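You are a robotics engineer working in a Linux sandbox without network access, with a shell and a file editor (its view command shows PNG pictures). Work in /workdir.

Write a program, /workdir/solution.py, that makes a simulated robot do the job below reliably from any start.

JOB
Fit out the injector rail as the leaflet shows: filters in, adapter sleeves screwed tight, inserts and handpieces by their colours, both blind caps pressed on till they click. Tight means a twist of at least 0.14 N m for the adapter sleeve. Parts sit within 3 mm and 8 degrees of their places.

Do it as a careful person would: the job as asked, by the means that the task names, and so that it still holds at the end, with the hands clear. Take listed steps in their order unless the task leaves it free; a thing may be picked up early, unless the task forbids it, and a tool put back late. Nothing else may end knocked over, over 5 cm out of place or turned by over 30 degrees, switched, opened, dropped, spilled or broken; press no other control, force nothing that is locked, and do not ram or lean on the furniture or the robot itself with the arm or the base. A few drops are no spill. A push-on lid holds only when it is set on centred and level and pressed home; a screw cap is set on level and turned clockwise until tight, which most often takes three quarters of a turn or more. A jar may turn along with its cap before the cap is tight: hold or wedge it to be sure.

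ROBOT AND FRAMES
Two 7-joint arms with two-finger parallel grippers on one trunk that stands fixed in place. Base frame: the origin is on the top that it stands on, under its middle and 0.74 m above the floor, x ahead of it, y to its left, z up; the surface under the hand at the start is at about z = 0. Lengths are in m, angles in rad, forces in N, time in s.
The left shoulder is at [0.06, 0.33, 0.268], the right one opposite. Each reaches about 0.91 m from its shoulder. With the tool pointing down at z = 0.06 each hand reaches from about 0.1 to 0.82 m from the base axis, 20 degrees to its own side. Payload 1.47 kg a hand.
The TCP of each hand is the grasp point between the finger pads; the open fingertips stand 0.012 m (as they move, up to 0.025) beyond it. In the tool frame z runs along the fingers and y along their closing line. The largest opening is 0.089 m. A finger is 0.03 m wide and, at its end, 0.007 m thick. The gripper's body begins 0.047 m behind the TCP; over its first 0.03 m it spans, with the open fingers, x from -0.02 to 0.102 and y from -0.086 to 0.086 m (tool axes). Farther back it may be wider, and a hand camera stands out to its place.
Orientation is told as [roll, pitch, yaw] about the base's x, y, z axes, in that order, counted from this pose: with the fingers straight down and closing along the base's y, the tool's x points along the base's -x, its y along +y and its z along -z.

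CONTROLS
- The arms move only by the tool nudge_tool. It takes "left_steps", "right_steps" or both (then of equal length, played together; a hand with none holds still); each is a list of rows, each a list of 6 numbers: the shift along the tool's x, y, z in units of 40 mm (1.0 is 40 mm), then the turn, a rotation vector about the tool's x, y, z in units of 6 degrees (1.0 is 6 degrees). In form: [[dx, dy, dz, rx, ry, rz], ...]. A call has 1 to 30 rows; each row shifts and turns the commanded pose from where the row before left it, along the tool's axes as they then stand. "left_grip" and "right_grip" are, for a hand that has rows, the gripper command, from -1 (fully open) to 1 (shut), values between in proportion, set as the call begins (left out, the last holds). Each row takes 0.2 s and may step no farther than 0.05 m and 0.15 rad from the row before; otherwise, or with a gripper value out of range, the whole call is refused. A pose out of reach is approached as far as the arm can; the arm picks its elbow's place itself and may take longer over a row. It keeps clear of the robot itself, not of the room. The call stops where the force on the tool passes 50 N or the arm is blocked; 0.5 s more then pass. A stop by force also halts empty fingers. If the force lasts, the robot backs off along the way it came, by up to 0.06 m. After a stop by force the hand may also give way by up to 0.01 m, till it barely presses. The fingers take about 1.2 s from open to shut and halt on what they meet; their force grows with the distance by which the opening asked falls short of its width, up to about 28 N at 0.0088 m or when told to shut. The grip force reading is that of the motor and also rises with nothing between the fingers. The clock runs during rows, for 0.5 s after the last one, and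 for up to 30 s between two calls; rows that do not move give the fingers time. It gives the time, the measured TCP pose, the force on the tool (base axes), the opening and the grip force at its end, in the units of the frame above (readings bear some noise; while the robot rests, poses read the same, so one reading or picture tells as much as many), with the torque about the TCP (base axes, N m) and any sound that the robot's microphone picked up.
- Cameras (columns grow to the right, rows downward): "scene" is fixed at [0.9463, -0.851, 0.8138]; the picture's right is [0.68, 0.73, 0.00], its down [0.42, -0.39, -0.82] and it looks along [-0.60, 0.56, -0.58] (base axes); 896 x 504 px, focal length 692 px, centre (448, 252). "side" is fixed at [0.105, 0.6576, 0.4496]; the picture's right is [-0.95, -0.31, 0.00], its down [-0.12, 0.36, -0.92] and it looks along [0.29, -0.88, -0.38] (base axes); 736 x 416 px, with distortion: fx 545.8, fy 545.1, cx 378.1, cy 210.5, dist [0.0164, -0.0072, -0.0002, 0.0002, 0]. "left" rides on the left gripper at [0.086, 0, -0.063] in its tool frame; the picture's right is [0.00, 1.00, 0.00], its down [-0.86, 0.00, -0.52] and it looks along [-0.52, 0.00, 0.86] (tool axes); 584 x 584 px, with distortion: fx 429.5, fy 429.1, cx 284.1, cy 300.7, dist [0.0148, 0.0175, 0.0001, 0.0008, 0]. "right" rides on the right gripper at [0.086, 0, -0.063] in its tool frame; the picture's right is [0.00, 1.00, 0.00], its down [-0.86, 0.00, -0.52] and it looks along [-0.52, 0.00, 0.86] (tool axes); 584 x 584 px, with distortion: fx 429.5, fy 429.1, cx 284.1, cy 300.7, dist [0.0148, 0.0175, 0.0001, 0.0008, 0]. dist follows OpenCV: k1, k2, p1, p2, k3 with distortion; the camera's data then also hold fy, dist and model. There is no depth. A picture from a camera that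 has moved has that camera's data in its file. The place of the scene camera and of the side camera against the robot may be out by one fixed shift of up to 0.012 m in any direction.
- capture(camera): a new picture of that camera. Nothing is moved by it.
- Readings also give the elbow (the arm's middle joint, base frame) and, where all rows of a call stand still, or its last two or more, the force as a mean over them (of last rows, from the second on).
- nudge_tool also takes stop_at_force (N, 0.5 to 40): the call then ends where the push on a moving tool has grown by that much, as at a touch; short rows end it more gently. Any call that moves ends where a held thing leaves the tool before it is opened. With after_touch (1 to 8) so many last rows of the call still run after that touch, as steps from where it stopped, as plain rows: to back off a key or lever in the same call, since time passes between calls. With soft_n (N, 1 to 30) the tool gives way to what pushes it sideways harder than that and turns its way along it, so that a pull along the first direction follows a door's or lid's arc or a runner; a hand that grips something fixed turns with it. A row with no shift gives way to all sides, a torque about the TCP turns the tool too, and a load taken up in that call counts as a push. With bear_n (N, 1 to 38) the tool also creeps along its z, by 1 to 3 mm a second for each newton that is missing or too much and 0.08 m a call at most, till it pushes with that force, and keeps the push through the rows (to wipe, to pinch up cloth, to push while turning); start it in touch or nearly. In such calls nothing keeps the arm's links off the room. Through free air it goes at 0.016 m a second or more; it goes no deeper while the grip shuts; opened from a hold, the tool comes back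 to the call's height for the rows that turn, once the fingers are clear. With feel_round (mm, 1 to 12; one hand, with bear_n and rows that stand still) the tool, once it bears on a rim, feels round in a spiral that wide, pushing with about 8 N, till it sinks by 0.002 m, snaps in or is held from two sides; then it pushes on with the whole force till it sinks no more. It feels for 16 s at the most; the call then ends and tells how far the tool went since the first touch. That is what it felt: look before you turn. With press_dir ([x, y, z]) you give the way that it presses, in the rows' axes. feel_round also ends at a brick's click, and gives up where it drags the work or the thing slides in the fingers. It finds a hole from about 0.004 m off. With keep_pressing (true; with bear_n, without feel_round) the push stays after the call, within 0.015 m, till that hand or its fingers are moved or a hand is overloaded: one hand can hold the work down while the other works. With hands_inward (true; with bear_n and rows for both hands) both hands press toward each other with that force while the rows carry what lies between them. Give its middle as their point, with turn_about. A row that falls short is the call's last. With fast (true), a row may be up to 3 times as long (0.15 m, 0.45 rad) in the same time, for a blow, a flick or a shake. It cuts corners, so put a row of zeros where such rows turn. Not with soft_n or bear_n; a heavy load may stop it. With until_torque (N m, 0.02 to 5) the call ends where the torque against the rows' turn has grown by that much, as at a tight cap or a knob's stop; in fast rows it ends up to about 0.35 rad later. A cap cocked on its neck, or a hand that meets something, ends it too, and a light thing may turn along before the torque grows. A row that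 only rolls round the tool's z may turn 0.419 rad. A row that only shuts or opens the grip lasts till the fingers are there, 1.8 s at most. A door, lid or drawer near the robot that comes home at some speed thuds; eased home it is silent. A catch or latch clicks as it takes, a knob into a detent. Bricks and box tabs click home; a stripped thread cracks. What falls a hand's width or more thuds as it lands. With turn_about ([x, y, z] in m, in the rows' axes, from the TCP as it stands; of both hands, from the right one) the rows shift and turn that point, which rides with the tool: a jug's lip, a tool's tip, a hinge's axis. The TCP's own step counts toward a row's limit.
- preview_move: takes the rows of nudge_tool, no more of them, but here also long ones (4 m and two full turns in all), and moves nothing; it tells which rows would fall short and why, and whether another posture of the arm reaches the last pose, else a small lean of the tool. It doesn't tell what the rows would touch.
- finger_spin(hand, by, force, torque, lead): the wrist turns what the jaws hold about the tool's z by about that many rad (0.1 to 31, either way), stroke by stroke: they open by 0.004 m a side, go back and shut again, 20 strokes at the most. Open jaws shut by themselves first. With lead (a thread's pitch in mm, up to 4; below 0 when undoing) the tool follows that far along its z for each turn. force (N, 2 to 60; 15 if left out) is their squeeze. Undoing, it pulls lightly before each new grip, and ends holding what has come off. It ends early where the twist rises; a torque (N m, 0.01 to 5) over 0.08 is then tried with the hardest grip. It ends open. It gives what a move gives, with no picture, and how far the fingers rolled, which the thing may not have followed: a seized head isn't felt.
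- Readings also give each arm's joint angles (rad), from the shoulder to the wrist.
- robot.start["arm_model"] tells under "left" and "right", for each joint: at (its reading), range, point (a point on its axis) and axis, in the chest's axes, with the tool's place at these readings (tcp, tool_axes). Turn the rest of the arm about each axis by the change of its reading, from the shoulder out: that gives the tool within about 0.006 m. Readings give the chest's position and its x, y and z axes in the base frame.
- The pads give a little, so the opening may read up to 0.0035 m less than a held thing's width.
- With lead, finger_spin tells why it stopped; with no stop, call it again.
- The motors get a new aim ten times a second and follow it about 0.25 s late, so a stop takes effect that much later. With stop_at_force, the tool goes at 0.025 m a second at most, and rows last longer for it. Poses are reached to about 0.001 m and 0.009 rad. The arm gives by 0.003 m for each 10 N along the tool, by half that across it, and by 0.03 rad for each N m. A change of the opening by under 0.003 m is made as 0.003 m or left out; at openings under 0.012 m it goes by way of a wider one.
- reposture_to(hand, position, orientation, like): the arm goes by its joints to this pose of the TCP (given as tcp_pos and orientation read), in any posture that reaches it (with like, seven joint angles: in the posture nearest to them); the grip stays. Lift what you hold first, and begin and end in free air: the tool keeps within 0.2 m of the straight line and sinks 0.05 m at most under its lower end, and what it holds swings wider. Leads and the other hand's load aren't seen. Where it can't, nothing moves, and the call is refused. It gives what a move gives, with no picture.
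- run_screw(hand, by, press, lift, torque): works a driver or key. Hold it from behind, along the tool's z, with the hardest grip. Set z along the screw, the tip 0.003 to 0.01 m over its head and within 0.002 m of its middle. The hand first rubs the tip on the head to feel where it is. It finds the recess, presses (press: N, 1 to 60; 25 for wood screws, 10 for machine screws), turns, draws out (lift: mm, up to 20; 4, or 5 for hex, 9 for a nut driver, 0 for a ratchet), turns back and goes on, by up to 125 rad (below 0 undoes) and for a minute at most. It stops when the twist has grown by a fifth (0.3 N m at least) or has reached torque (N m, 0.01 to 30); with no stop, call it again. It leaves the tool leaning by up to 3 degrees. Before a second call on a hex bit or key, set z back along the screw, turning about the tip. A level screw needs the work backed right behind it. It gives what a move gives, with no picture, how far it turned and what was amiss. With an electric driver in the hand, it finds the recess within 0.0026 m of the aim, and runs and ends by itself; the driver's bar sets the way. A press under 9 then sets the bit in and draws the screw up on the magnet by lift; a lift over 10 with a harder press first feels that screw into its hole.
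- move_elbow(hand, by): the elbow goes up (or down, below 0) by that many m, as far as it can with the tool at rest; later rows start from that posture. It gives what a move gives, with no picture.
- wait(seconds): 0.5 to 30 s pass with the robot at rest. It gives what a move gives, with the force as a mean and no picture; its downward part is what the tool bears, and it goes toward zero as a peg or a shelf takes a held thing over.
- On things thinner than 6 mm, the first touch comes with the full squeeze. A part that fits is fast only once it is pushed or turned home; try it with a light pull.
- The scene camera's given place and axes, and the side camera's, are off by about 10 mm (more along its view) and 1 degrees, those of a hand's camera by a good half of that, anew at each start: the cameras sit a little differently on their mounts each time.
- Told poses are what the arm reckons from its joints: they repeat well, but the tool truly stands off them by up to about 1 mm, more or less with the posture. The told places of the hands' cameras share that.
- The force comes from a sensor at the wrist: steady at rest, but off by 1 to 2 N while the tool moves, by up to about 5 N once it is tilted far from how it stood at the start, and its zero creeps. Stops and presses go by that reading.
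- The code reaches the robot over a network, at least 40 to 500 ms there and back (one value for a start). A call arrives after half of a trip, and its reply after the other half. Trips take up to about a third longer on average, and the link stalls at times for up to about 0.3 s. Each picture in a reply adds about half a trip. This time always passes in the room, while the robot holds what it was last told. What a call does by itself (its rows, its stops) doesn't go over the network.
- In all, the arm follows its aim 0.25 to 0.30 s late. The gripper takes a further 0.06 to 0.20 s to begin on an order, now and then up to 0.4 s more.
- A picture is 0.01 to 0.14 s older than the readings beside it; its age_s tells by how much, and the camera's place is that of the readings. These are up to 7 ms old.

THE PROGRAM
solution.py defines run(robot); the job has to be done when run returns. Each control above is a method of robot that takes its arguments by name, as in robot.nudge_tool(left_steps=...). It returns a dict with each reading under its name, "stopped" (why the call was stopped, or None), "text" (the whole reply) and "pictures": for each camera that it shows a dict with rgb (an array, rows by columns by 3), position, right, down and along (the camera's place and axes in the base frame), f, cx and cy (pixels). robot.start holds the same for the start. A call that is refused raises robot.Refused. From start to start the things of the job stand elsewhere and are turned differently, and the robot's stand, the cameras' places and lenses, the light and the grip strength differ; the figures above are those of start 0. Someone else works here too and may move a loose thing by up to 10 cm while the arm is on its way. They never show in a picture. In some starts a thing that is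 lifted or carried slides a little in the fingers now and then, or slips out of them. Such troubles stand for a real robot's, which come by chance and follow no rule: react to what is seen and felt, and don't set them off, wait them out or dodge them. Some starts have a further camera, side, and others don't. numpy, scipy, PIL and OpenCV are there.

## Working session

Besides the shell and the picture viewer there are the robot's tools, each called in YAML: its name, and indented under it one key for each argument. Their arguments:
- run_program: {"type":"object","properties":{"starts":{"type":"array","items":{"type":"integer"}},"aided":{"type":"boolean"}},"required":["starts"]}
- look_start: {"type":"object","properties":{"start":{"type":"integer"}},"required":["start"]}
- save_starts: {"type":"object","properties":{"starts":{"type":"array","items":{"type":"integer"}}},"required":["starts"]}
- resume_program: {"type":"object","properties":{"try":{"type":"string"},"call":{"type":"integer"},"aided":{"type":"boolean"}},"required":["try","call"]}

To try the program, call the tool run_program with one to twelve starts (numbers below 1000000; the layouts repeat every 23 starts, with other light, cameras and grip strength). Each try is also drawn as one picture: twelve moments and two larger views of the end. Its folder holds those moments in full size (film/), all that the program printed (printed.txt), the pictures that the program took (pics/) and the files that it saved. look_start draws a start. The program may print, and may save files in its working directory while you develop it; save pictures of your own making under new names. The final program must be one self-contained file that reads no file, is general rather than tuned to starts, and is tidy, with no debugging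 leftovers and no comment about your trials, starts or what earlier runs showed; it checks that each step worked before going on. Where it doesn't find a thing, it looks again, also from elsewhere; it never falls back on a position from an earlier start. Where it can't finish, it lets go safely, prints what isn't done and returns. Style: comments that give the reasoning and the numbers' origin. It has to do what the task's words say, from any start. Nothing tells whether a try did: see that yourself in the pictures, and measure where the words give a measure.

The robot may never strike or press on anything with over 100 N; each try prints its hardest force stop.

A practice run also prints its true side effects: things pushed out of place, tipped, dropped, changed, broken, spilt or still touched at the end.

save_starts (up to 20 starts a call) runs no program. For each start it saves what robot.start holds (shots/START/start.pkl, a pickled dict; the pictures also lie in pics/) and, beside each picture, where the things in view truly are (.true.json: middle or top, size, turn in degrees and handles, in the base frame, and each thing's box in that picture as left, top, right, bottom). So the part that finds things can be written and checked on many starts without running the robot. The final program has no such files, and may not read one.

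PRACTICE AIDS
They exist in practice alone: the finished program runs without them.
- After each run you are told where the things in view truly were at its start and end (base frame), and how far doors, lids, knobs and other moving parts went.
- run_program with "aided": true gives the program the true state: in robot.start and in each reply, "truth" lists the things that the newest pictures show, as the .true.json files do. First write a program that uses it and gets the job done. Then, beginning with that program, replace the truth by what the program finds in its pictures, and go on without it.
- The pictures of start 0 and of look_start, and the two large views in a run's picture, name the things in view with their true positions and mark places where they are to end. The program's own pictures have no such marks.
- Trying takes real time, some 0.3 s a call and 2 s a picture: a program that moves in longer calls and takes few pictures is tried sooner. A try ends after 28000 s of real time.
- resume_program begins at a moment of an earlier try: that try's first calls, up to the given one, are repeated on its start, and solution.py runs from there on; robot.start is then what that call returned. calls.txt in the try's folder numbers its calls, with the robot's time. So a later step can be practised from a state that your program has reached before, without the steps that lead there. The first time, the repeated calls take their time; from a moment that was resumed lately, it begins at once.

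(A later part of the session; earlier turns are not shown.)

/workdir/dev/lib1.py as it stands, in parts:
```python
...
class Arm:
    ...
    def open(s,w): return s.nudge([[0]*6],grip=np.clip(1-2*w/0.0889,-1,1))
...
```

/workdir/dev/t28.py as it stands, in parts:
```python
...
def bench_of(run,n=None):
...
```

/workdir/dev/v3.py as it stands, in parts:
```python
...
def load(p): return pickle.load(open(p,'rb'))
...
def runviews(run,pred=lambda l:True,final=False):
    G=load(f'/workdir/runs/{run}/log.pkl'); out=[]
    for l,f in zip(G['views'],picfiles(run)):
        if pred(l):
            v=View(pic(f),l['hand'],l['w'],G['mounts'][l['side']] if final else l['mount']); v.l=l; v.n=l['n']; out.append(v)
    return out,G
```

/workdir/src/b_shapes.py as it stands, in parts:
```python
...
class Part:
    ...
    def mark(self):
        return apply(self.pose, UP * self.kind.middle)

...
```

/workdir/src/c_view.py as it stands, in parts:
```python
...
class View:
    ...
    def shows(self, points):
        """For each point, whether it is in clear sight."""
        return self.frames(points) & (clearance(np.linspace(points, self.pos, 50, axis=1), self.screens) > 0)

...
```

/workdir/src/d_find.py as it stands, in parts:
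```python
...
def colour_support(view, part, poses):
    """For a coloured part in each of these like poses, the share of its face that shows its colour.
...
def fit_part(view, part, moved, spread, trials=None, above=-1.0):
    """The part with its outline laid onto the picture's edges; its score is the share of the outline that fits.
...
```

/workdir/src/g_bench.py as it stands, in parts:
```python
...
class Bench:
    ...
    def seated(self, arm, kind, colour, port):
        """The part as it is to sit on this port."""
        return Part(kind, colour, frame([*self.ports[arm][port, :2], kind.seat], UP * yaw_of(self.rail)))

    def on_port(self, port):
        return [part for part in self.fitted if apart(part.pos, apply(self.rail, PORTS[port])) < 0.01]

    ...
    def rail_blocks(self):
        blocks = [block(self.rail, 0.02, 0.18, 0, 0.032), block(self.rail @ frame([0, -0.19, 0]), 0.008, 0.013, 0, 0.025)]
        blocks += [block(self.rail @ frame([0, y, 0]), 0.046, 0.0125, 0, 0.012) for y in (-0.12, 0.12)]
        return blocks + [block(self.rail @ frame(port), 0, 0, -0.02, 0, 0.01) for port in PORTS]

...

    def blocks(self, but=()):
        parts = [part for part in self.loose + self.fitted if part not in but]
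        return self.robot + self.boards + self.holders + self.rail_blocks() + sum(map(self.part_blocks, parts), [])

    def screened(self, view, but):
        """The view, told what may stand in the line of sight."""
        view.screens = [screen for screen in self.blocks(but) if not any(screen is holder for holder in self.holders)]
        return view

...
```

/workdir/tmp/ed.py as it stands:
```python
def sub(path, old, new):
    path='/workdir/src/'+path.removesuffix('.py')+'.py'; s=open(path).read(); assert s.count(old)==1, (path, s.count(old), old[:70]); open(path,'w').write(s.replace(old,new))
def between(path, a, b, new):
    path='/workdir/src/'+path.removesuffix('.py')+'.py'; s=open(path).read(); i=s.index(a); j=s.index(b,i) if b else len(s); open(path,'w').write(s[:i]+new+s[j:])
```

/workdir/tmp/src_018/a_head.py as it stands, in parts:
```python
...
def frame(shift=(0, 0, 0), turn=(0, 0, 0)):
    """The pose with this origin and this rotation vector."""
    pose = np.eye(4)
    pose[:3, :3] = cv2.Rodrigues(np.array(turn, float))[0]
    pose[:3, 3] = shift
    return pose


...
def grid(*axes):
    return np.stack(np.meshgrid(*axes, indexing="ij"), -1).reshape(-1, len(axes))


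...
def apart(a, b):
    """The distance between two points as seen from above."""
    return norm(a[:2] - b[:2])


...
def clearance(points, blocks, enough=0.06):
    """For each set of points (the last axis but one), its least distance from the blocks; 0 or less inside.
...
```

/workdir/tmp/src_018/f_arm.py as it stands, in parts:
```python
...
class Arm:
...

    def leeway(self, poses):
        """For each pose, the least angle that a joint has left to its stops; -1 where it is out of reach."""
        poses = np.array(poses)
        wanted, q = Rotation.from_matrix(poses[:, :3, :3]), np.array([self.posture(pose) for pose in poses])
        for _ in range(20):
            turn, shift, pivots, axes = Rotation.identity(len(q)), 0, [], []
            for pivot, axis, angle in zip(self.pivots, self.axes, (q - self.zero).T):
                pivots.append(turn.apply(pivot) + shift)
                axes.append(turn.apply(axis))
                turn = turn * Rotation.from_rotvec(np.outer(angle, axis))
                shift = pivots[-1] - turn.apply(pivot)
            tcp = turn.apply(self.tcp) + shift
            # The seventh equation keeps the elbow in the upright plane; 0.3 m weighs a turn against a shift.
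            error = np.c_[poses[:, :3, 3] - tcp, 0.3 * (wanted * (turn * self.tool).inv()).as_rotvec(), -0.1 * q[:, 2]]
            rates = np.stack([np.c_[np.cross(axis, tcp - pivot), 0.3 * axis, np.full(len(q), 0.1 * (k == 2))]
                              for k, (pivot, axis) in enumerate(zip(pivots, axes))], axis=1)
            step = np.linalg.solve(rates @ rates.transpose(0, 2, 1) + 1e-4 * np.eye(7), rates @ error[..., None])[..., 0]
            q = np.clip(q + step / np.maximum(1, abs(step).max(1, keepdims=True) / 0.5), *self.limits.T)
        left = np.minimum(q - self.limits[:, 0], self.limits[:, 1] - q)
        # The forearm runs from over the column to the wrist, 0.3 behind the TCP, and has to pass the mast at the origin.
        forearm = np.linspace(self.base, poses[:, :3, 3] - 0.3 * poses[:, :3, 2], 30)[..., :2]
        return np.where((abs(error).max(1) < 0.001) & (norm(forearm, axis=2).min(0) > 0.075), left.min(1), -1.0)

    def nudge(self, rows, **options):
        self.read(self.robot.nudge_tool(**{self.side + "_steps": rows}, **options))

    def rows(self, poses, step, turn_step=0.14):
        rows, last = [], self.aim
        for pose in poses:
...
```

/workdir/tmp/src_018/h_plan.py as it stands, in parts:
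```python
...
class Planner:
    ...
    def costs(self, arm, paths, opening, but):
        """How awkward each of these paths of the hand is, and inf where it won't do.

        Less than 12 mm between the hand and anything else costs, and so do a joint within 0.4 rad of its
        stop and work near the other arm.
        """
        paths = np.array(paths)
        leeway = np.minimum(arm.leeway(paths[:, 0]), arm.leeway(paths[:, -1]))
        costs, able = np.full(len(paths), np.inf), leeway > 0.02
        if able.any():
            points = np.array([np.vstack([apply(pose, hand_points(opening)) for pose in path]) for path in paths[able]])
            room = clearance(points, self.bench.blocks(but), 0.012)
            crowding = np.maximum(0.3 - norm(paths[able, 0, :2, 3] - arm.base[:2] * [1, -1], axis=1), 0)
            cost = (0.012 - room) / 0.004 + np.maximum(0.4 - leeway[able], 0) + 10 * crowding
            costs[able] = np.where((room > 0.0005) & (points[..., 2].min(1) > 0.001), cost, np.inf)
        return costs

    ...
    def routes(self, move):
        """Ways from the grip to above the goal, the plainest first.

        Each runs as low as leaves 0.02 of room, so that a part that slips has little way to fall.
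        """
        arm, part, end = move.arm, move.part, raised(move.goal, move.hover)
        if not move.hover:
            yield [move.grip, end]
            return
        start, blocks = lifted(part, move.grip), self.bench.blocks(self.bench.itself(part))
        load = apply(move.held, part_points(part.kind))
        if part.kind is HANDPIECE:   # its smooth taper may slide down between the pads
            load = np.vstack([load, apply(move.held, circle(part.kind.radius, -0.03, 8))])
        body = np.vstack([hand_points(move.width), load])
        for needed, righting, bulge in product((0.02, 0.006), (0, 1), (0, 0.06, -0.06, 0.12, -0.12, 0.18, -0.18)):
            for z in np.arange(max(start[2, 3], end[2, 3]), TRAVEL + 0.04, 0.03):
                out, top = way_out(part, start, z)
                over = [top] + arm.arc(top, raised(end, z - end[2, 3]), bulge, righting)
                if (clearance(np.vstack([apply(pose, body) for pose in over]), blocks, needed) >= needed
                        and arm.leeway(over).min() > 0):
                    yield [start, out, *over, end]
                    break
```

resume_program:
  try: "020_start102"
  call: 734

```text
start 102: the program ran to its end; ended at 1808 s after 4 calls; force stops 0; side effects: wr piece red is still touched; wr piece red was dropped, not set down; wr piece yellow was dropped, not set down; wr piece green was dropped, not set down; wr piece blue was dropped, not set down; picture: runs/021_start102/film.png
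truly, at the start (base frame, m): ceramic filter middle [0.395, 0.201, 0.016], turned -90.0 degrees; red insert middle [0.184, -0.413, 0.013], turned -79.0 degrees; red-banded handpiece middle [0.382, -0.389, 0.063], turned -180.0 degrees; ceramic filter middle [0.395, 0.157, 0.016], turned -90.0 degrees; blue insert middle [0.322, -0.325, 0.013], turned -113.0 degrees; blue-banded handpiece middle [0.382, -0.493, 0.066], turned 180.0 degrees; ceramic filter middle [0.395, 0.113, 0.016], turned -90.0 degrees; green insert middle [0.315, -0.435, 0.013], turned -87.0 degrees; green-banded handpiece middle [0.385, -0.337, 0.066], turned -180.0 degrees; ceramic filter middle [0.395, 0.069, 0.016], turned -90.0 degrees; yellow insert middle [0.251, -0.481, 0.013], turned -90.0 degrees; yellow-banded handpiece middle [0.382, -0.441, 0.06], turned -180.0 degrees; adapter sleeve middle [0.376, -0.022, 0.022], turned -68.0 degrees; adapter sleeve middle [0.164, 0.094, 0.022], turned -116.0 degrees; adapter sleeve middle [0.275, 0.116, 0.022], turned -56.0 degrees; adapter sleeve middle [0.333, 0.136, 0.022], turned -111.0 degrees
truly, at the end (base frame, m): red insert middle [0.265, -0.049, 0.077], turned -57.0 degrees; red-banded handpiece middle [0.259, -0.043, 0.123], turned -180.0 degrees; blue insert middle [0.265, -0.111, 0.076], turned -52.0 degrees; blue-banded handpiece middle [0.19, -0.034, 0.008], turned -16.0 degrees; green insert middle [0.265, -0.17, 0.076], turned -44.0 degrees; green-banded handpiece middle [0.409, -0.219, 0.009], turned -86.0 degrees; yellow insert middle [0.264, -0.23, 0.076], turned -90.0 degrees; yellow-banded handpiece middle [0.353, -0.298, 0.009], turned -82.0 degrees; adapter sleeve middle [0.265, -0.11, 0.056], turned -68.0 degrees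; adapter sleeve middle [0.265, -0.23, 0.056], turned -76.0 degrees; adapter sleeve middle [0.265, -0.17, 0.056], turned -53.0 degrees; adapter sleeve middle [0.265, -0.05, 0.056], turned -111.0 degrees; blind cap middle [0.265, 0.01, 0.044], turned 4.0 degrees; blind cap middle [0.265, -0.29, 0.044], turned 21.0 degrees; injector rail leaflet middle [0.565, -0.153, 0.133], turned -88.0 degrees
{'left_tcp_pos': [0.2993, -0.3611, 0.0734], 'left_orientation': [0.002, 1.013, 1.394], 'left_contact_force': [-1.5, -0.6, -0.9], 'left_mean force': [-1.6, -0.67, -0.91], 'left_wrist_torque': [-0.05, -0.15, 0.15], 'left_width': 0.0332, 'left_grip_force': 0.0, 'left_joint angles': [0.433, 1.164, 1.025, 1.702, 0.487, -0.133, -1.576], 'left_elbow': [0.295, 0.172, 0.359]}
```

```bash
cd /workdir && ls runs/021_start102/pics | tail -8; python3 - <<'EOF'
import pickle,numpy as np
np.set_printoptions(precision=3,suppress=True)
s=pickle.load(open('/workdir/shots/10/start.pkl','rb'))
m=s['arm_model']['left']
for k in m: print(k,np.array(m[k]).round(3).tolist())
EOF
cp $(ls runs/021_start102/pics/*scene.png | tail -1) tmp/m0.png
```

```text
796_scene.json
796_scene.png
797_side.json
797_side.png
798_right.json
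798_right.png
at [0.567, -0.154, 0.131, 2.039, 0.022, 1.259, -2.451]
range [[-3.054, 3.054], [-2.025, 2.059], [-3.054, 3.054], [-0.052, 3.159], [-3.054, 3.054], [-1.658, 3.107], [-3.054, 3.054]]
point [[0.06, 0.33, 0.0], [0.06, 0.33, 0.0], [0.022, 0.354, 0.29], [0.062, 0.321, 0.298], [0.33, 0.097, 0.265], [0.33, 0.097, 0.265], [0.389, 0.049, 0.168]]
axis [[0.0, 0.0, -1.0], [0.537, 0.843, 0.0], [0.13, -0.082, -0.988], [0.642, 0.767, 0.02], [-0.733, 0.605, 0.31], [0.637, 0.771, -0.001], [0.002, -0.001, 1.0]]Traceback (most recent call last):
  File "<stdin>", line 5, in <module>
numpy._core._exceptions._UFuncOutputCastingError: Cannot cast ufunc 'multiply' output from dtype('float64') to dtype('bool') with casting rule 'same_kind'
```

View /workdir/tmp/m0.png

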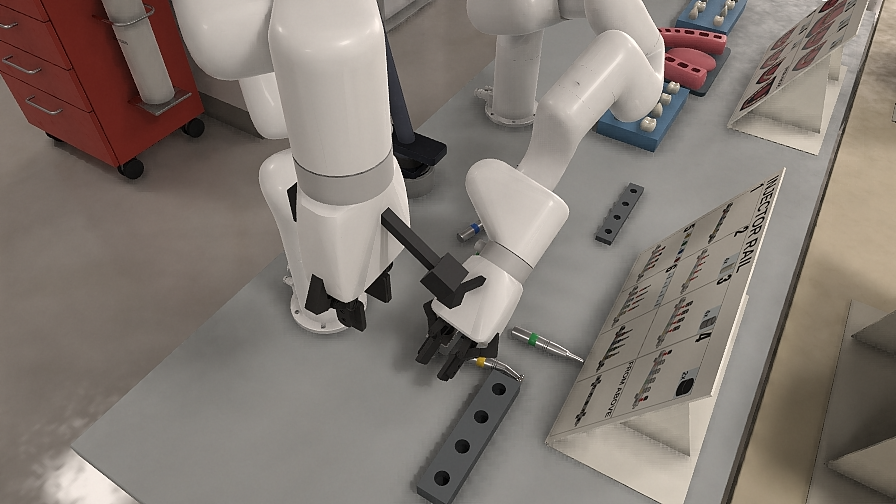

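```bash
cd /workdir/tmp && ls ../runs/020_start102 && cat > e4.py <<'EOF'
from ed import *
sub('f_arm','''    def leeway(self, poses):
        """For each pose, the least angle that a joint has left to its stops; -1 where it is out of reach."""
''','''    def leeway(self, poses, blocks=()):
        """For each pose, the least angle that a joint has left to its stops.

        It is -1 where the pose is out of reach, or where the forearm would come too near one of the blocks.
        """
''')
between('f_arm','''        # The forearm runs from over the column''','''    def nudge(''','''        # The forearm runs from over the column to the wrist, 0.3 behind the TCP, and has to pass the mast at the origin.
        mast = norm(np.linspace(self.base, poses[:, :3, 3] - 0.3 * poses[:, :3, 2], 30)[..., :2], axis=2).min(0)
        # It is 0.1 thick, and cranked sideways by 0.06. These points lie just inside its lower face.
        forearm = np.stack([pivots[4] + back * axes[4] + aside * axes[5] - 0.035 * UP
                            for back, aside in grid(np.linspace(0, 0.3, 6), [-0.06, 0, 0.06])], axis=1)
        able = (abs(error).max(1) < 0.001) & (mast > 0.075) & (clearance(forearm, blocks) > 0.05)
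        return np.where(able, left.min(1), -1.0)

''')
sub('g_bench','''    def blocks(self, but=()):
        parts = [part for part in self.loose + self.fitted if part not in but]
        return self.robot + self.boards + self.holders + self.rail_blocks() + sum(map(self.part_blocks, parts), [])
''','''    def things(self, but=()):
        parts = [part for part in self.loose + self.fitted if part not in but]
        return self.boards + self.holders + self.rail_blocks() + sum(map(self.part_blocks, parts), [])

    def blocks(self, but=()):
        return self.robot + self.things(but)
''')
sub('h_plan','''np.minimum(arm.leeway(paths[:, 0]), arm.leeway(paths[:, -1]))''','''np.minimum(arm.leeway(paths[:, 0], self.bench.things(but)), arm.leeway(paths[:, -1]))''')
sub('h_plan','''                        and arm.leeway(over).min() > 0):''','''                        and arm.leeway(over, self.bench.things()).min() > 0):''')
EOF
python3 e4.py; cd ../dev; cat > t59.py <<'EOF'
# handpiece colour support / outline score on standing ones (true) and on empty inserts (false)
from t28 import *
import re
for r,n0 in (('020_start102',14),('019_start104',14),('019_start103',14),('018_start114',14)):
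    G=load(f'/workdir/runs/{r}/log.pkl'); calls={k:s['call'] for k,s in G['snaps'].items()}
    J,B=bench_of(r,14); V,G=runviews(r,lambda l:l['n']>calls[14] and l['w']>0.03); T=[];F=[]
    for v in V:
        k=max(k for k,c in calls.items() if c<v.n)-14; arm=[a for a in J.arms if a.side==v.l['side']][0]
        if k!=1 or r=='020_start102' and v.n>240: continue
        for port,c in enumerate(['red','blue','green','yellow'],1):
            if port==2: continue
            p=B.seated(arm,HANDPIECE,c,port); B.screened(v,B.on_port(port)); 
            if not v.shows(p.mark[None])[0] or norm(v.pos-p.mark)>0.45: continue
            span=np.linspace(-.004,.004,9)
            s=fit_part(v,p,lambda x: frame([*x,0])@p.pose,[.01,.01],grid(span,span),HANDPIECE.mouth-HANDPIECE.seat)
            ang=np.degrees(np.arctan2(apart(v.pos,p.pos),v.pos[2]-p.mark[2]))
            (T if port==1 else F).append((round(float(colour_support(v,s,[s.pose])[0]),2),round(s.score,2),int(ang),round(apart(s.pos,p.pos)*1e3)))
    print(r,'T',sorted(T)[:6]); print('   F',len(F),sorted(F)[::-1][:6])
EOF
python3 t59.py
```

```text
calls.txt
film
film.png
log.pkl
out.txt
pics
printed.txt
solution.py
020_start102 T [(0.83, 0.95, 20, 2), (0.87, 0.93, 21, 2), (0.93, 0.91, 25, 3), (0.97, 0.89, 32, 3), (0.97, 0.95, 25, 1), (0.97, 0.98, 32, 3)]
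   F 21 [(0.7, 0.23, 42, 3), (0.63, 0.16, 38, 5), (0.6, 0.09, 36, 5), (0.57, 0.1, 34, 6), (0.53, 0.11, 32, 5), (0.5, 0.14, 32, 4)]
019_start104 T [(0.87, 0.84, 59, 1), (0.9, 0.91, 26, 0), (0.9, 0.95, 23, 1), (0.93, 0.77, 39, 1), (0.97, 0.76, 25, 1), (0.97, 0.82, 41, 1)]
   F 24 [(0.9, 0.93, 23, 2), (0.8, 0.14, 49, 3), (0.8, 0.11, 45, 2), (0.77, 0.2, 58, 7), (0.67, 0.2, 46, 4), (0.53, 0.23, 39, 0)]
019_start103 T [(0.97, 0.95, 33, 0)]
   F 2 [(-0.1, 0.52, 20, 4), (-0.13, 0.52, 27, 4)]
018_start114 T [(0.9, 0.94, 56, 1), (0.93, 0.95, 31, 1), (0.97, 0.9, 34, 1)]
   F 3 [(0.57, 0.09, 33, 5), (0.4, 0.07, 31, 5), (-0.1, 0.52, 23, 5)]
```

```bash
cd /workdir; ls; wc -l src/*; cat build.sh; cat src/a_head.py src/b_shapes.py src/c_view.py
```

```text
build.sh
dev
pics
runs
shots
solution.py
src
start0
tmp
tools_mont.py
   104 src/a_head.py
   162 src/b_shapes.py
   160 src/c_view.py
   268 src/d_find.py
   144 src/e_calibrate.py
   230 src/f_arm.py
   131 src/g_bench.py
   257 src/h_plan.py
   432 src/i_job.py
  1888 total
#!/bin/bash
cd /workdir; cat src/[a-y]_*.py > solution.py; [ "$1" = final ] || cat dev/tail.py >> solution.py; python3 -c "import ast;ast.parse(open('solution.py').read())"; wc -l solution.py
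"""Fits out the injector rail as its leaflet shows.

Everything is found with the two hand cameras. Each camera is first calibrated against its own
fingers, then the bench is surveyed from above, and the parts go on in the leaflet's order: filters,
sleeves, blind caps, inserts, handpieces. Each part is looked at again just before it is taken,
measured in the fingers, lowered by touch, and checked afterwards.

Lengths are in m, angles in rad, forces in N. A pose is a 4 x 4 matrix. A part's own frame has its
origin in the middle of its underside and z up along its axis.
"""
from dataclasses import dataclass
from functools import lru_cache
from itertools import combinations, islice, product

import cv2
import numpy as np
from numpy.linalg import inv, norm
from scipy import ndimage
from scipy.optimize import least_squares
from scipy.spatial import ConvexHull
from scipy.spatial.transform import Rotation

UP = np.array([0.0, 0.0, 1.0])


def frame(shift=(0, 0, 0), turn=(0, 0, 0)):
    """The pose with this origin and this rotation vector."""
    pose = np.eye(4)
    pose[:3, :3] = cv2.Rodrigues(np.array(turn, float))[0]
    pose[:3, 3] = shift
    return pose


def apply(pose, points):
    return np.asarray(points) @ pose[:3, :3].T + pose[:3, 3]


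def circle(radius, z=0.0, count=40):
    angle = np.arange(count) * 2 * np.pi / count
    return np.c_[radius * np.cos(angle), radius * np.sin(angle), np.full(count, z)]


def grid(*axes):
    return np.stack(np.meshgrid(*axes, indexing="ij"), -1).reshape(-1, len(axes))


def raised(pose, height):
    return frame([0, 0, height]) @ pose


def apart(a, b):
    """The distance between two points as seen from above."""
    return norm(a[:2] - b[:2])


def yaw_of(pose):
    return np.arctan2(-pose[0, 1], pose[1, 1])


def turn_between(a, b):
    return Rotation.from_matrix(a[:3, :3].T @ b[:3, :3]).as_rotvec()


def block(pose, half_x, half_y, low, high, rounding=0.0):
    """A box about the pose's z axis, grown sideways by rounding (a cylinder if it is only that)."""
    return inv(pose @ frame([0, 0, (low + high) / 2])), np.array([half_x, half_y, (high - low) / 2]), rounding


def clearance(points, blocks, enough=0.06):
    """For each set of points (the last axis but one), its least distance from the blocks; 0 or less inside.

    Heights are known better than places, so a gap above a block counts double.
    """
    least, flat = np.full(points.shape[:-2], enough), points.reshape(-1, 3)
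    corners = grid(*np.c_[flat.min(0), flat.max(0)])
    for into, half, rounding in blocks:
        bounds = apply(into, corners)
        if (np.maximum(bounds.min(0), -bounds.max(0)) < half + rounding + enough).all():
            out = np.maximum(abs(apply(into, points)) - half, 0)
            side = np.hypot(out[..., 0], out[..., 1]) - rounding
            distance = np.where(out[..., 2] > 0, np.hypot(np.maximum(side, 0), 2 * out[..., 2]), side)
            least = np.minimum(least, distance.min(-1))
    return least


class Setback(Exception):
    """A step did not go as planned; the part is tried again from a fresh look, and in another way."""


class Upset(Setback):
    """Something has moved or slipped; the way it was tried was not to blame."""


class Loss(Upset):
    """The part has left the fingers."""


# The hand camera in the tool frame, as the robot's description gives it (tilted by 31.16 degrees).
CAMERA = frame([0.086, 0, -0.063], [0, -np.radians(31.16), 0]) @ frame(turn=[0, 0, np.pi / 2])


def tip_depth(width):
    """How far the fingertips stand beyond the TCP: 0.012 when open, on links 0.055 long."""
    return np.sqrt(0.055 ** 2 - (width / 2 - 0.009) ** 2) - 0.030


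# ---------------------------------------------------------------------------------------------
# What the things look like. All sizes were measured in close, calibrated hand-camera pictures.
# ---------------------------------------------------------------------------------------------

@dataclass(frozen=True)
class Kind:
    name: str
    radius: float
    height: float
    middle: float       # height of the point by which it is found: its middle, or that of a handpiece's coloured band
    rest: float         # height of its underside where it waits (on the bench or in its holder)
    seat: float         # height of its underside once it is fitted
    mouth: float        # height of the rim that it goes into or onto
    slack: float        # first touch no higher than this above the seat: it is in, not on that rim
    reach: float        # how far above its underside the fingertips end when they take it
    body: tuple = ()    # (radius, z) of the circles that make its silhouette
    belts: tuple = ()   # circles round its side, of which only the near half shows
    rim: tuple = ()     # the circle that shows on its upper end
    hole: tuple = ()    # and the one on its underside
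    streaks: tuple = ()  # stretches of its side where lines run along it
    grooves: tuple = ()  # and where they run round it
    sunk: float = 0.0   # how deep it stands in its holder
    slope: float = 0.0  # how its axis rises when it lies on its side
    squash: float = 0.0  # rubber is held this much under its width, all else with a full squeeze


FILTER = Kind("filter", 0.006, 0.024, 0.012, rest=0.004, seat=0.034, mouth=0.046, slack=0.004, reach=0.0155, sunk=0.008,
              body=((0.005, 0.0), (0.006, 0.0015), (0.006, 0.0225), (0.005, 0.024)), rim=(0.005, 0.024), hole=(0.005, 0.0))
SLEEVE = Kind("sleeve", 0.016, 0.043, 0.0215, rest=0.0, seat=0.0345, mouth=0.046, slack=0.007, reach=0.026,
              body=((0.016, 0.0), (0.016, 0.0418)), rim=(0.0133, 0.0412), hole=(0.011, 0.0),
              streaks=((0.001, 0.022),), grooves=((0.0235, 0.0305),))
CAP = Kind("cap", 0.014, 0.019, 0.0095, rest=0.0, seat=0.034, mouth=0.046, slack=0.009, reach=0.006, squash=0.004,
           body=((0.014, 0.0005), (0.014, 0.0184)))
INSERT = Kind("insert", 0.016, 0.026, 0.013, rest=0.0, seat=0.063, mouth=0.0775, slack=0.006, reach=0.0165, squash=0.004,
              body=((0.0123, 0.0017), (0.0159, 0.0157), (0.0159, 0.0259)), rim=(0.01, 0.0246), slope=0.26)
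HANDPIECE = Kind("handpiece", 0.0095, 0.119, 0.0368, rest=0.006, seat=0.066, mouth=0.089, slack=0.005, reach=0.052,
                 sunk=0.024, belts=((0.0095, 0.0014), (0.0098, 0.0308), (0.0098, 0.0427)),
                 streaks=((0.0, 0.031), (0.064, 0.11)))

HUES = {"red": 0, "yellow": 47, "green": 138, "blue": 218}   # degrees, with the bench taken as grey
PORTS = np.array([[0, 0.06 * (2.5 - k), 0.0455] for k in range(6)])   # their rims, in the rail's frame
UPENDED, LYING, UPRIGHT = -1, 0, 1   # a part's stance; a quarter turn takes it from one to the next


@dataclass(eq=False)
class Part:
    kind: Kind
    colour: str     # a key of HUES, or "" for filters, sleeves and caps
    pose: np.ndarray
    score: float = 0.0

    @property
    def pos(self):
        return self.pose[:3, 3]

    @property
    def mark(self):
        return apply(self.pose, UP * self.kind.middle)

    @property
    def stance(self):
        return int(self.pose[2, 2] / 0.95)

    @property
    def heading(self):
        """As seen from above: where its own x points if it is upright, and its upper end if it is lying."""
        return yaw_of(self.pose)

    def overlaps(self, other):
        return apart(self.mark, other.mark) < self.kind.radius + other.kind.radius - 0.004

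    def at(self, pose):
        return Part(self.kind, self.colour, pose)

    def on_bench(self, spot, heading, stance):
        """The same part as it would rest on this spot."""
        kind = self.kind
        z = {UPENDED: kind.height - kind.middle, LYING: kind.radius, UPRIGHT: kind.middle}[stance]
        return self.at(tilted(kind, [*spot[:2], z], heading, stance * np.pi / 2 or kind.slope))

    def __str__(self):
        return f"{self.colour} {self.kind.name}".strip()


def tilted(kind, mark, heading, rise):
    """The pose of a part with its middle at the mark and its axis rising by that angle towards heading."""
    return frame(mark, UP * heading) @ frame(turn=[0, np.pi / 2 - rise, 0]) @ frame(-UP * kind.middle)


def strokes(lines, step):
    """Points and tangents along straight edges; the ends are left out, as corners are rounded."""
    points, tangents = [], []
    for a, b in np.array(lines, float):
        count = max(2, int(norm(b - a) / step))
        points.append(a + (b - a) * np.linspace(0.15, 0.85, count)[:, None])
        tangents.append(np.tile((b - a) / norm(b - a), (count, 1)))
    return np.vstack(points), np.vstack(tangents)


def finger_outline(width):
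    """The fingers' edges that the hand camera sees against the bench, in the tool frame."""
    y, z = width / 2, tip_depth(width) - 0.0025
    lines = [[(0.016, y + 0.002, z), (0.016, y + 0.0069, z)],
             [(0.016, y + 0.0069, z), (0.016, y + 0.0069, z - 0.014)],
             [(0.0145, y, z + 0.0012), (-0.0145, y, z + 0.0012)],
             [(-0.0145, y, z + 0.0012), (-0.0145, y, z - 0.03)]]
    if width < 0.05:   # only then does the block on a finger's back stand out from behind it
        lines += [[(0.0082, y + 0.0095, z - 0.0092), (0.0082, y + 0.0138, z - 0.0092)],
                  [(0.0082, y + 0.0138, z - 0.0092), (0.0082, y + 0.0138, z - 0.027)]]
    return strokes(np.concatenate([lines, np.multiply(lines, [1, -1, 1])]), 0.0015)


def part_outline(kind, eye):
    """Points and tangents of the edges that a camera at eye sees of a part; all in the part's frame."""
    along = np.cross(UP, circle(1.0))
    off_axis = norm(eye[:2])

    def sides(circles):
        """The two lines where the sight grazes each straight stretch between these circles."""
        return [strokes([[(r * np.cos(a), r * np.sin(a), z) for z in (low, high)]], 0.003)
                for (r, low), (upper_r, high) in zip(circles, circles[1:]) if abs(r - upper_r) < 0.0005 and off_axis > r
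                for a in np.arctan2(eye[1], eye[0]) + np.arccos(r / off_axis) * np.array([-1, 1])]

    near = circle(1.0) @ eye > 0.25 * off_axis
    pieces = [(circle(*ring), along) for ring, end in ((kind.rim, 1), (kind.hole, -1))
              if ring and end * (eye[2] - ring[1]) > 0.3 * off_axis]
    pieces += [(circle(r, z)[near], along[near]) for r, z in kind.belts] + sides(kind.belts)
    if kind.body:
        points, tangents = map(np.vstack, zip(*[(circle(r, z), along) for r, z in kind.body], *sides(kind.body)))
        # The silhouette is what lies on the convex hull as seen from the eye.
        seen = (points - eye) @ np.linalg.svd([eye])[2].T
        flat = seen[:, 1:] / seen[:, :1]
        faces = ConvexHull(flat).equations
        outer = (flat @ faces[:, :2].T + faces[:, 2]).max(1) > -1e-4
        pieces.append((points[outer], tangents[outer]))
    return tuple(map(np.vstack, zip(*pieces)))


def markings(kind, eye):
    """The lines on a part's steel where it faces the eye: points and tangents of the streaks, and of the grooves."""
    ring = circle(kind.radius, count=24)
    ring = ring[ring @ eye > 0.8 * kind.radius * norm(eye[:2])]
    found = []
    for stretches, tangents in ((kind.streaks, np.tile(UP, (len(ring), 1))), (kind.grooves, np.cross(UP, ring) / kind.radius)):
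        levels = [z for low, high in stretches for z in np.arange(low + 0.001, high, 0.0015)]
        if levels:
            found.append((np.vstack([ring + UP * z for z in levels]), np.tile(tangents, (len(levels), 1))))
    return found


def lying_pattern(kind, heading):
    """A lying part as seen from above, in the form that View.matches takes: sides and streaks that stop at its ends."""
    def pattern(x, y, cell):
        turned = (x + 1j * y) * np.exp(-1j * heading)
        beyond, off = abs(turned.real) - kind.height / 2, abs(turned.imag) / kind.radius
        along = np.maximum(abs(off - 1) * kind.radius < max(cell, 0.001), 0.3 * (off < 1) * bool(kind.streaks))
        along = along * np.select([beyond < 0, beyond < 0.002, beyond < 0.007], [1, 0, -1.5])
        return (((abs(beyond) < 0.0015) & (off < 0.8)) - along) * np.exp(2j * heading)

    return pattern


# ---------------------------------------------------------------------------------------------
# Pictures
# ---------------------------------------------------------------------------------------------

def slopes(rgb, scale=1.0):
    """Edge direction as a doubled angle (cos, sin), near length 1 on any clear edge and near 0 elsewhere.

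    Steel is brighter or darker than its background by turns, so only the direction is of use.
    Slopes under 0.03 of the bench's brightness per pixel are mostly grain.
    """
    dx, dy = cv2.Sobel(rgb, -1, 1, 0) * (scale / 8), cv2.Sobel(rgb, -1, 0, 1) * (scale / 8)
    xx, yy, xy = (dx * dx).mean(2), (dy * dy).mean(2), (dx * dy).mean(2)
    return np.dstack([xx - yy, 2 * xy]) / (xx + yy + 0.03 ** 2)[..., None]


class View:
    """A hand camera's picture, freed of distortion and colour cast, with the hand's pose and opening."""

    def __init__(self, picture, hand, width, mount):
        self.hand, self.width = hand, width
        self.screens = []   # blocks of known things, which hide what lies behind them
        self.lens = np.array([[picture["f"], 0, picture["cx"]],
                              [0, picture.get("fy", picture["f"]), picture["cy"]], [0, 0, 1]], float)
        self.size = np.array(picture["rgb"].shape[1::-1])
        maps = cv2.initUndistortRectifyMap(self.lens, np.array(picture.get("dist", np.zeros(5)), float), None,
                                           self.lens, tuple(self.size.tolist()), cv2.CV_32FC1)
        rgb = cv2.remap(picture["rgb"].astype(np.float32), *maps, cv2.INTER_CUBIC, borderMode=cv2.BORDER_REPLICATE)
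        # Above the fingers the picture is mostly grey bench, which sets the white and the unit of brightness.
        rgb = np.maximum(rgb, 1)
        self.rgb = rgb / np.median(rgb[:self.size[1] * 2 // 3].reshape(-1, 3), axis=0)
        smooth = cv2.GaussianBlur(self.rgb, (0, 0), 0.8)
        self.grey = smooth.mean(2)
        self.slopes = {blur: cv2.GaussianBlur(slopes(smooth), (0, 0), blur) for blur in (0.5, 1.5, 3)}
        hue, saturation, value = cv2.split(cv2.cvtColor(smooth, cv2.COLOR_RGB2HSV))
        # The parts' colours are saturated to 0.4 or more, the tooth block's to 0.3, and the filters' cream to 0.12.
        self.tinted = (saturation > 0.24) & (saturation * value > 0.1)
        vivid = (saturation > 0.38) & (saturation * value > 0.12)
        self.colours = {name: vivid & (abs((hue - h + 180) % 360 - 180) < 22) for name, h in HUES.items()}
        self.set_mount(mount)

    def set_mount(self, mount):
        """Takes the camera's pose in the tool frame, and marks the pixels that the fingers leave clear."""
        self.pose = self.hand @ mount
        self.pos = self.pose[:3, 3]
        self.from_base, self.from_tool = inv(self.pose), inv(mount)
        y, z = self.width / 2, tip_depth(self.width)
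        plate = grid([-0.016, 0.016], [y, y + 0.007], [z - 0.0015, -0.04])
        block = grid([-0.012, 0.011], [y, y + 0.016], [z - 0.011, -0.045])
        link = np.vstack([grid([-0.012, 0.016], [y, y + 0.022], [z - 0.035]), grid([0.016], [y, y + 0.055], [-0.045])])
        clear = np.ones(self.size[::-1], np.uint8)
        for corners in (plate, block, link):
            for side in (-1, 1):
                pixels = self.pixels(apply(self.from_tool, corners * [1, side, 1]))
                cv2.fillConvexPoly(clear, cv2.convexHull(pixels.astype(np.int32)), 0)
        self.clear = cv2.erode(clear, np.ones((5, 5)), borderValue=0) > 0

    def pixels(self, in_camera):
        scaled = in_camera @ self.lens.T
        return scaled[..., :2] / np.maximum(scaled[..., 2:], 1e-3)

    def project(self, points):
        return self.pixels(apply(self.from_base, points))

    def rays(self, pixels):
        rays = np.c_[pixels, np.ones(len(pixels))] @ inv(self.lens).T @ self.pose[:3, :3].T
        return rays / norm(rays, axis=1, keepdims=True)

    def on_level(self, pixel, z):
        ray = self.rays([pixel])[0]
        return self.pos + ray * (z - self.pos[2]) / min(ray[2], -0.05)

    def sample(self, image, pixels):
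        index = np.clip(np.rint(pixels), 0, self.size - 1).astype(int)
        return image[index[..., 1], index[..., 0]]

    def frames(self, points):
        """For each point, whether it lies in the picture and clear of the fingers."""
        return self.sample(self.clear, self.project(points))

    def shows(self, points):
        """For each point, whether it is in clear sight."""
        return self.frames(points) & (clearance(np.linspace(points, self.pos, 50, axis=1), self.screens) > 0)

    def at(self, image, points):
        """The image's values at those of the points that are in clear sight."""
        return self.sample(image, self.project(points))[self.shows(points)]

    def trace(self, to_camera, points, tangents):
        """Pixels and pixel normals of an outline."""
        pixels = self.pixels(apply(to_camera, points))
        along = self.pixels(apply(to_camera, points + 1e-4 * tangents)) - pixels
        along /= norm(along, axis=1, keepdims=True) + 1e-12
        return pixels, np.c_[-along[:, 1], along[:, 0]]

    def support(self, pixels, normals, blur):
        """How well the picture's edges run across these normals at these pixels, from -1 to 1."""
        doubled = np.c_[normals[:, 0] ** 2 - normals[:, 1] ** 2, 2 * normals[:, 0] * normals[:, 1]]
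        return (self.sample(self.slopes[blur], pixels) * doubled).sum(-1)

    def edges(self, pixels, normals, reach):
        """The best edge within reach pixels across an outline: where it is, and whether it is clear."""
        steps = np.arange(-reach - 2, reach + 2.01, 0.5)
        across = pixels[:, None] + steps[:, None] * normals[:, None]
        along = (normals[:, ::-1] * [1, -1])[:, None]
        profile = np.mean([cv2.remap(self.rgb, (across + k * along).astype(np.float32), None, cv2.INTER_LINEAR,
                                     borderMode=cv2.BORDER_REPLICATE) for k in (-1.5, 0, 1.5)], axis=0)
        slope = np.sqrt((ndimage.gaussian_filter1d(2 * profile, 1.4, axis=1, order=1) ** 2).mean(2))
        before, here, after = slope[:, 3:-5], slope[:, 4:-4], slope[:, 5:-3]
        peaks = here * (here >= before) * (here >= after)
        best = np.arange(len(pixels)), np.argmax(peaks * np.exp(-0.5 * (steps[4:-4] / reach) ** 2), axis=1)
        vertex = 0.5 * (before - after)[best] / ((before - 2 * here + after)[best] - 1e-9)
        offset = steps[4:-4][best[1]] + 0.5 * np.clip(vertex, -1, 1)
        inside = ((pixels > 4) & (pixels < self.size - 5)).all(1)
        return pixels + offset[:, None] * normals, inside & (peaks[best] > 0.025)

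    def matches(self, z, patterns, size, least, centre=None, span=0.36):
        """Where edges on the level z follow one of the patterns: (strength, middle, which one), strongest first.

        A pattern gives, for places x, y up to size from its middle, the doubled angle of the edge's normal as a
        complex number, and 0 where it has no edge.
        """
        pixel = (self.pos[2] - z) / self.lens[0, 0]
        cell = max(0.0004, 0.75 * pixel)
        centre = self.on_level(self.size / 2, z) if centre is None else centre
        corner, count = centre[:2] - span, int(2 * span / cell) + 1
        to_picture = self.lens @ self.from_base[:3] @ [[cell, 0, corner[0]], [0, cell, corner[1]], [0, 0, z], [0, 0, 1]]
        plan = cv2.warpPerspective(self.rgb, to_picture, (count, count), borderMode=cv2.BORDER_REPLICATE,
                                   flags=cv2.INTER_LINEAR | cv2.WARP_INVERSE_MAP)
        cos, sin = cv2.split(slopes(cv2.GaussianBlur(plan, (0, 0), 0.5 * pixel / cell), pixel / cell))
        half = int(size / cell) + 2
        y, x = np.mgrid[-half:half + 1, -half:half + 1] * cell
        kernels = [kernel / abs(kernel).sum() for kernel in (pattern(x, y, cell) for pattern in patterns)]
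        each = np.array([cv2.filter2D(cos, -1, kernel.real) + cv2.filter2D(sin, -1, kernel.imag) for kernel in kernels])
        match, found = each.max(0), []
        for i, j in np.argwhere(((match >= cv2.dilate(match, np.ones((half, half)))) & (match > least))[3:-3, 3:-3]):
            patch = match[i:i + 7, j:j + 7]
            row, column = ndimage.center_of_mass(np.maximum(patch - 0.85 * patch[3, 3], 0))
            middle = np.r_[corner + cell * np.array([j + column, i + row]), z]
            if self.frames(middle + circle(size)).mean() > 0.8:
                found.append((float(patch[3, 3]), middle, each[:, i + 3, j + 3].argmax()))
        return sorted(found, key=lambda match: -match[0])

    def rings(self, z, inner, outer, least, *where):
        """The middles of level rings at height z with edges between two radii, strongest first."""
        def ring(x, y, cell):
            r = np.hypot(x, y)
            return np.clip(np.minimum(r - inner, outer - r) / cell + 0.5, 0, 1) * np.exp(2j * np.arctan2(y, x))

        return [middle for _, middle, _ in self.matches(z, [ring], outer, least, *where)]

    def blobs(self, mask, z, smallest, largest):
        """Middles, taken at height z, of the mask's patches whose area lies between two sizes (m^2)."""
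        _, _, stats, middles = cv2.connectedComponentsWithStats((mask & self.clear).astype(np.uint8))
        for area, middle in zip(stats[1:, cv2.CC_STAT_AREA], middles[1:]):
            point = self.on_level(middle, z)
            depth = apply(self.from_base, point)[2]
            if smallest < area * (depth / self.lens[0, 0]) ** 2 < largest and norm(point - self.pos) < 0.65:
                yield point
```

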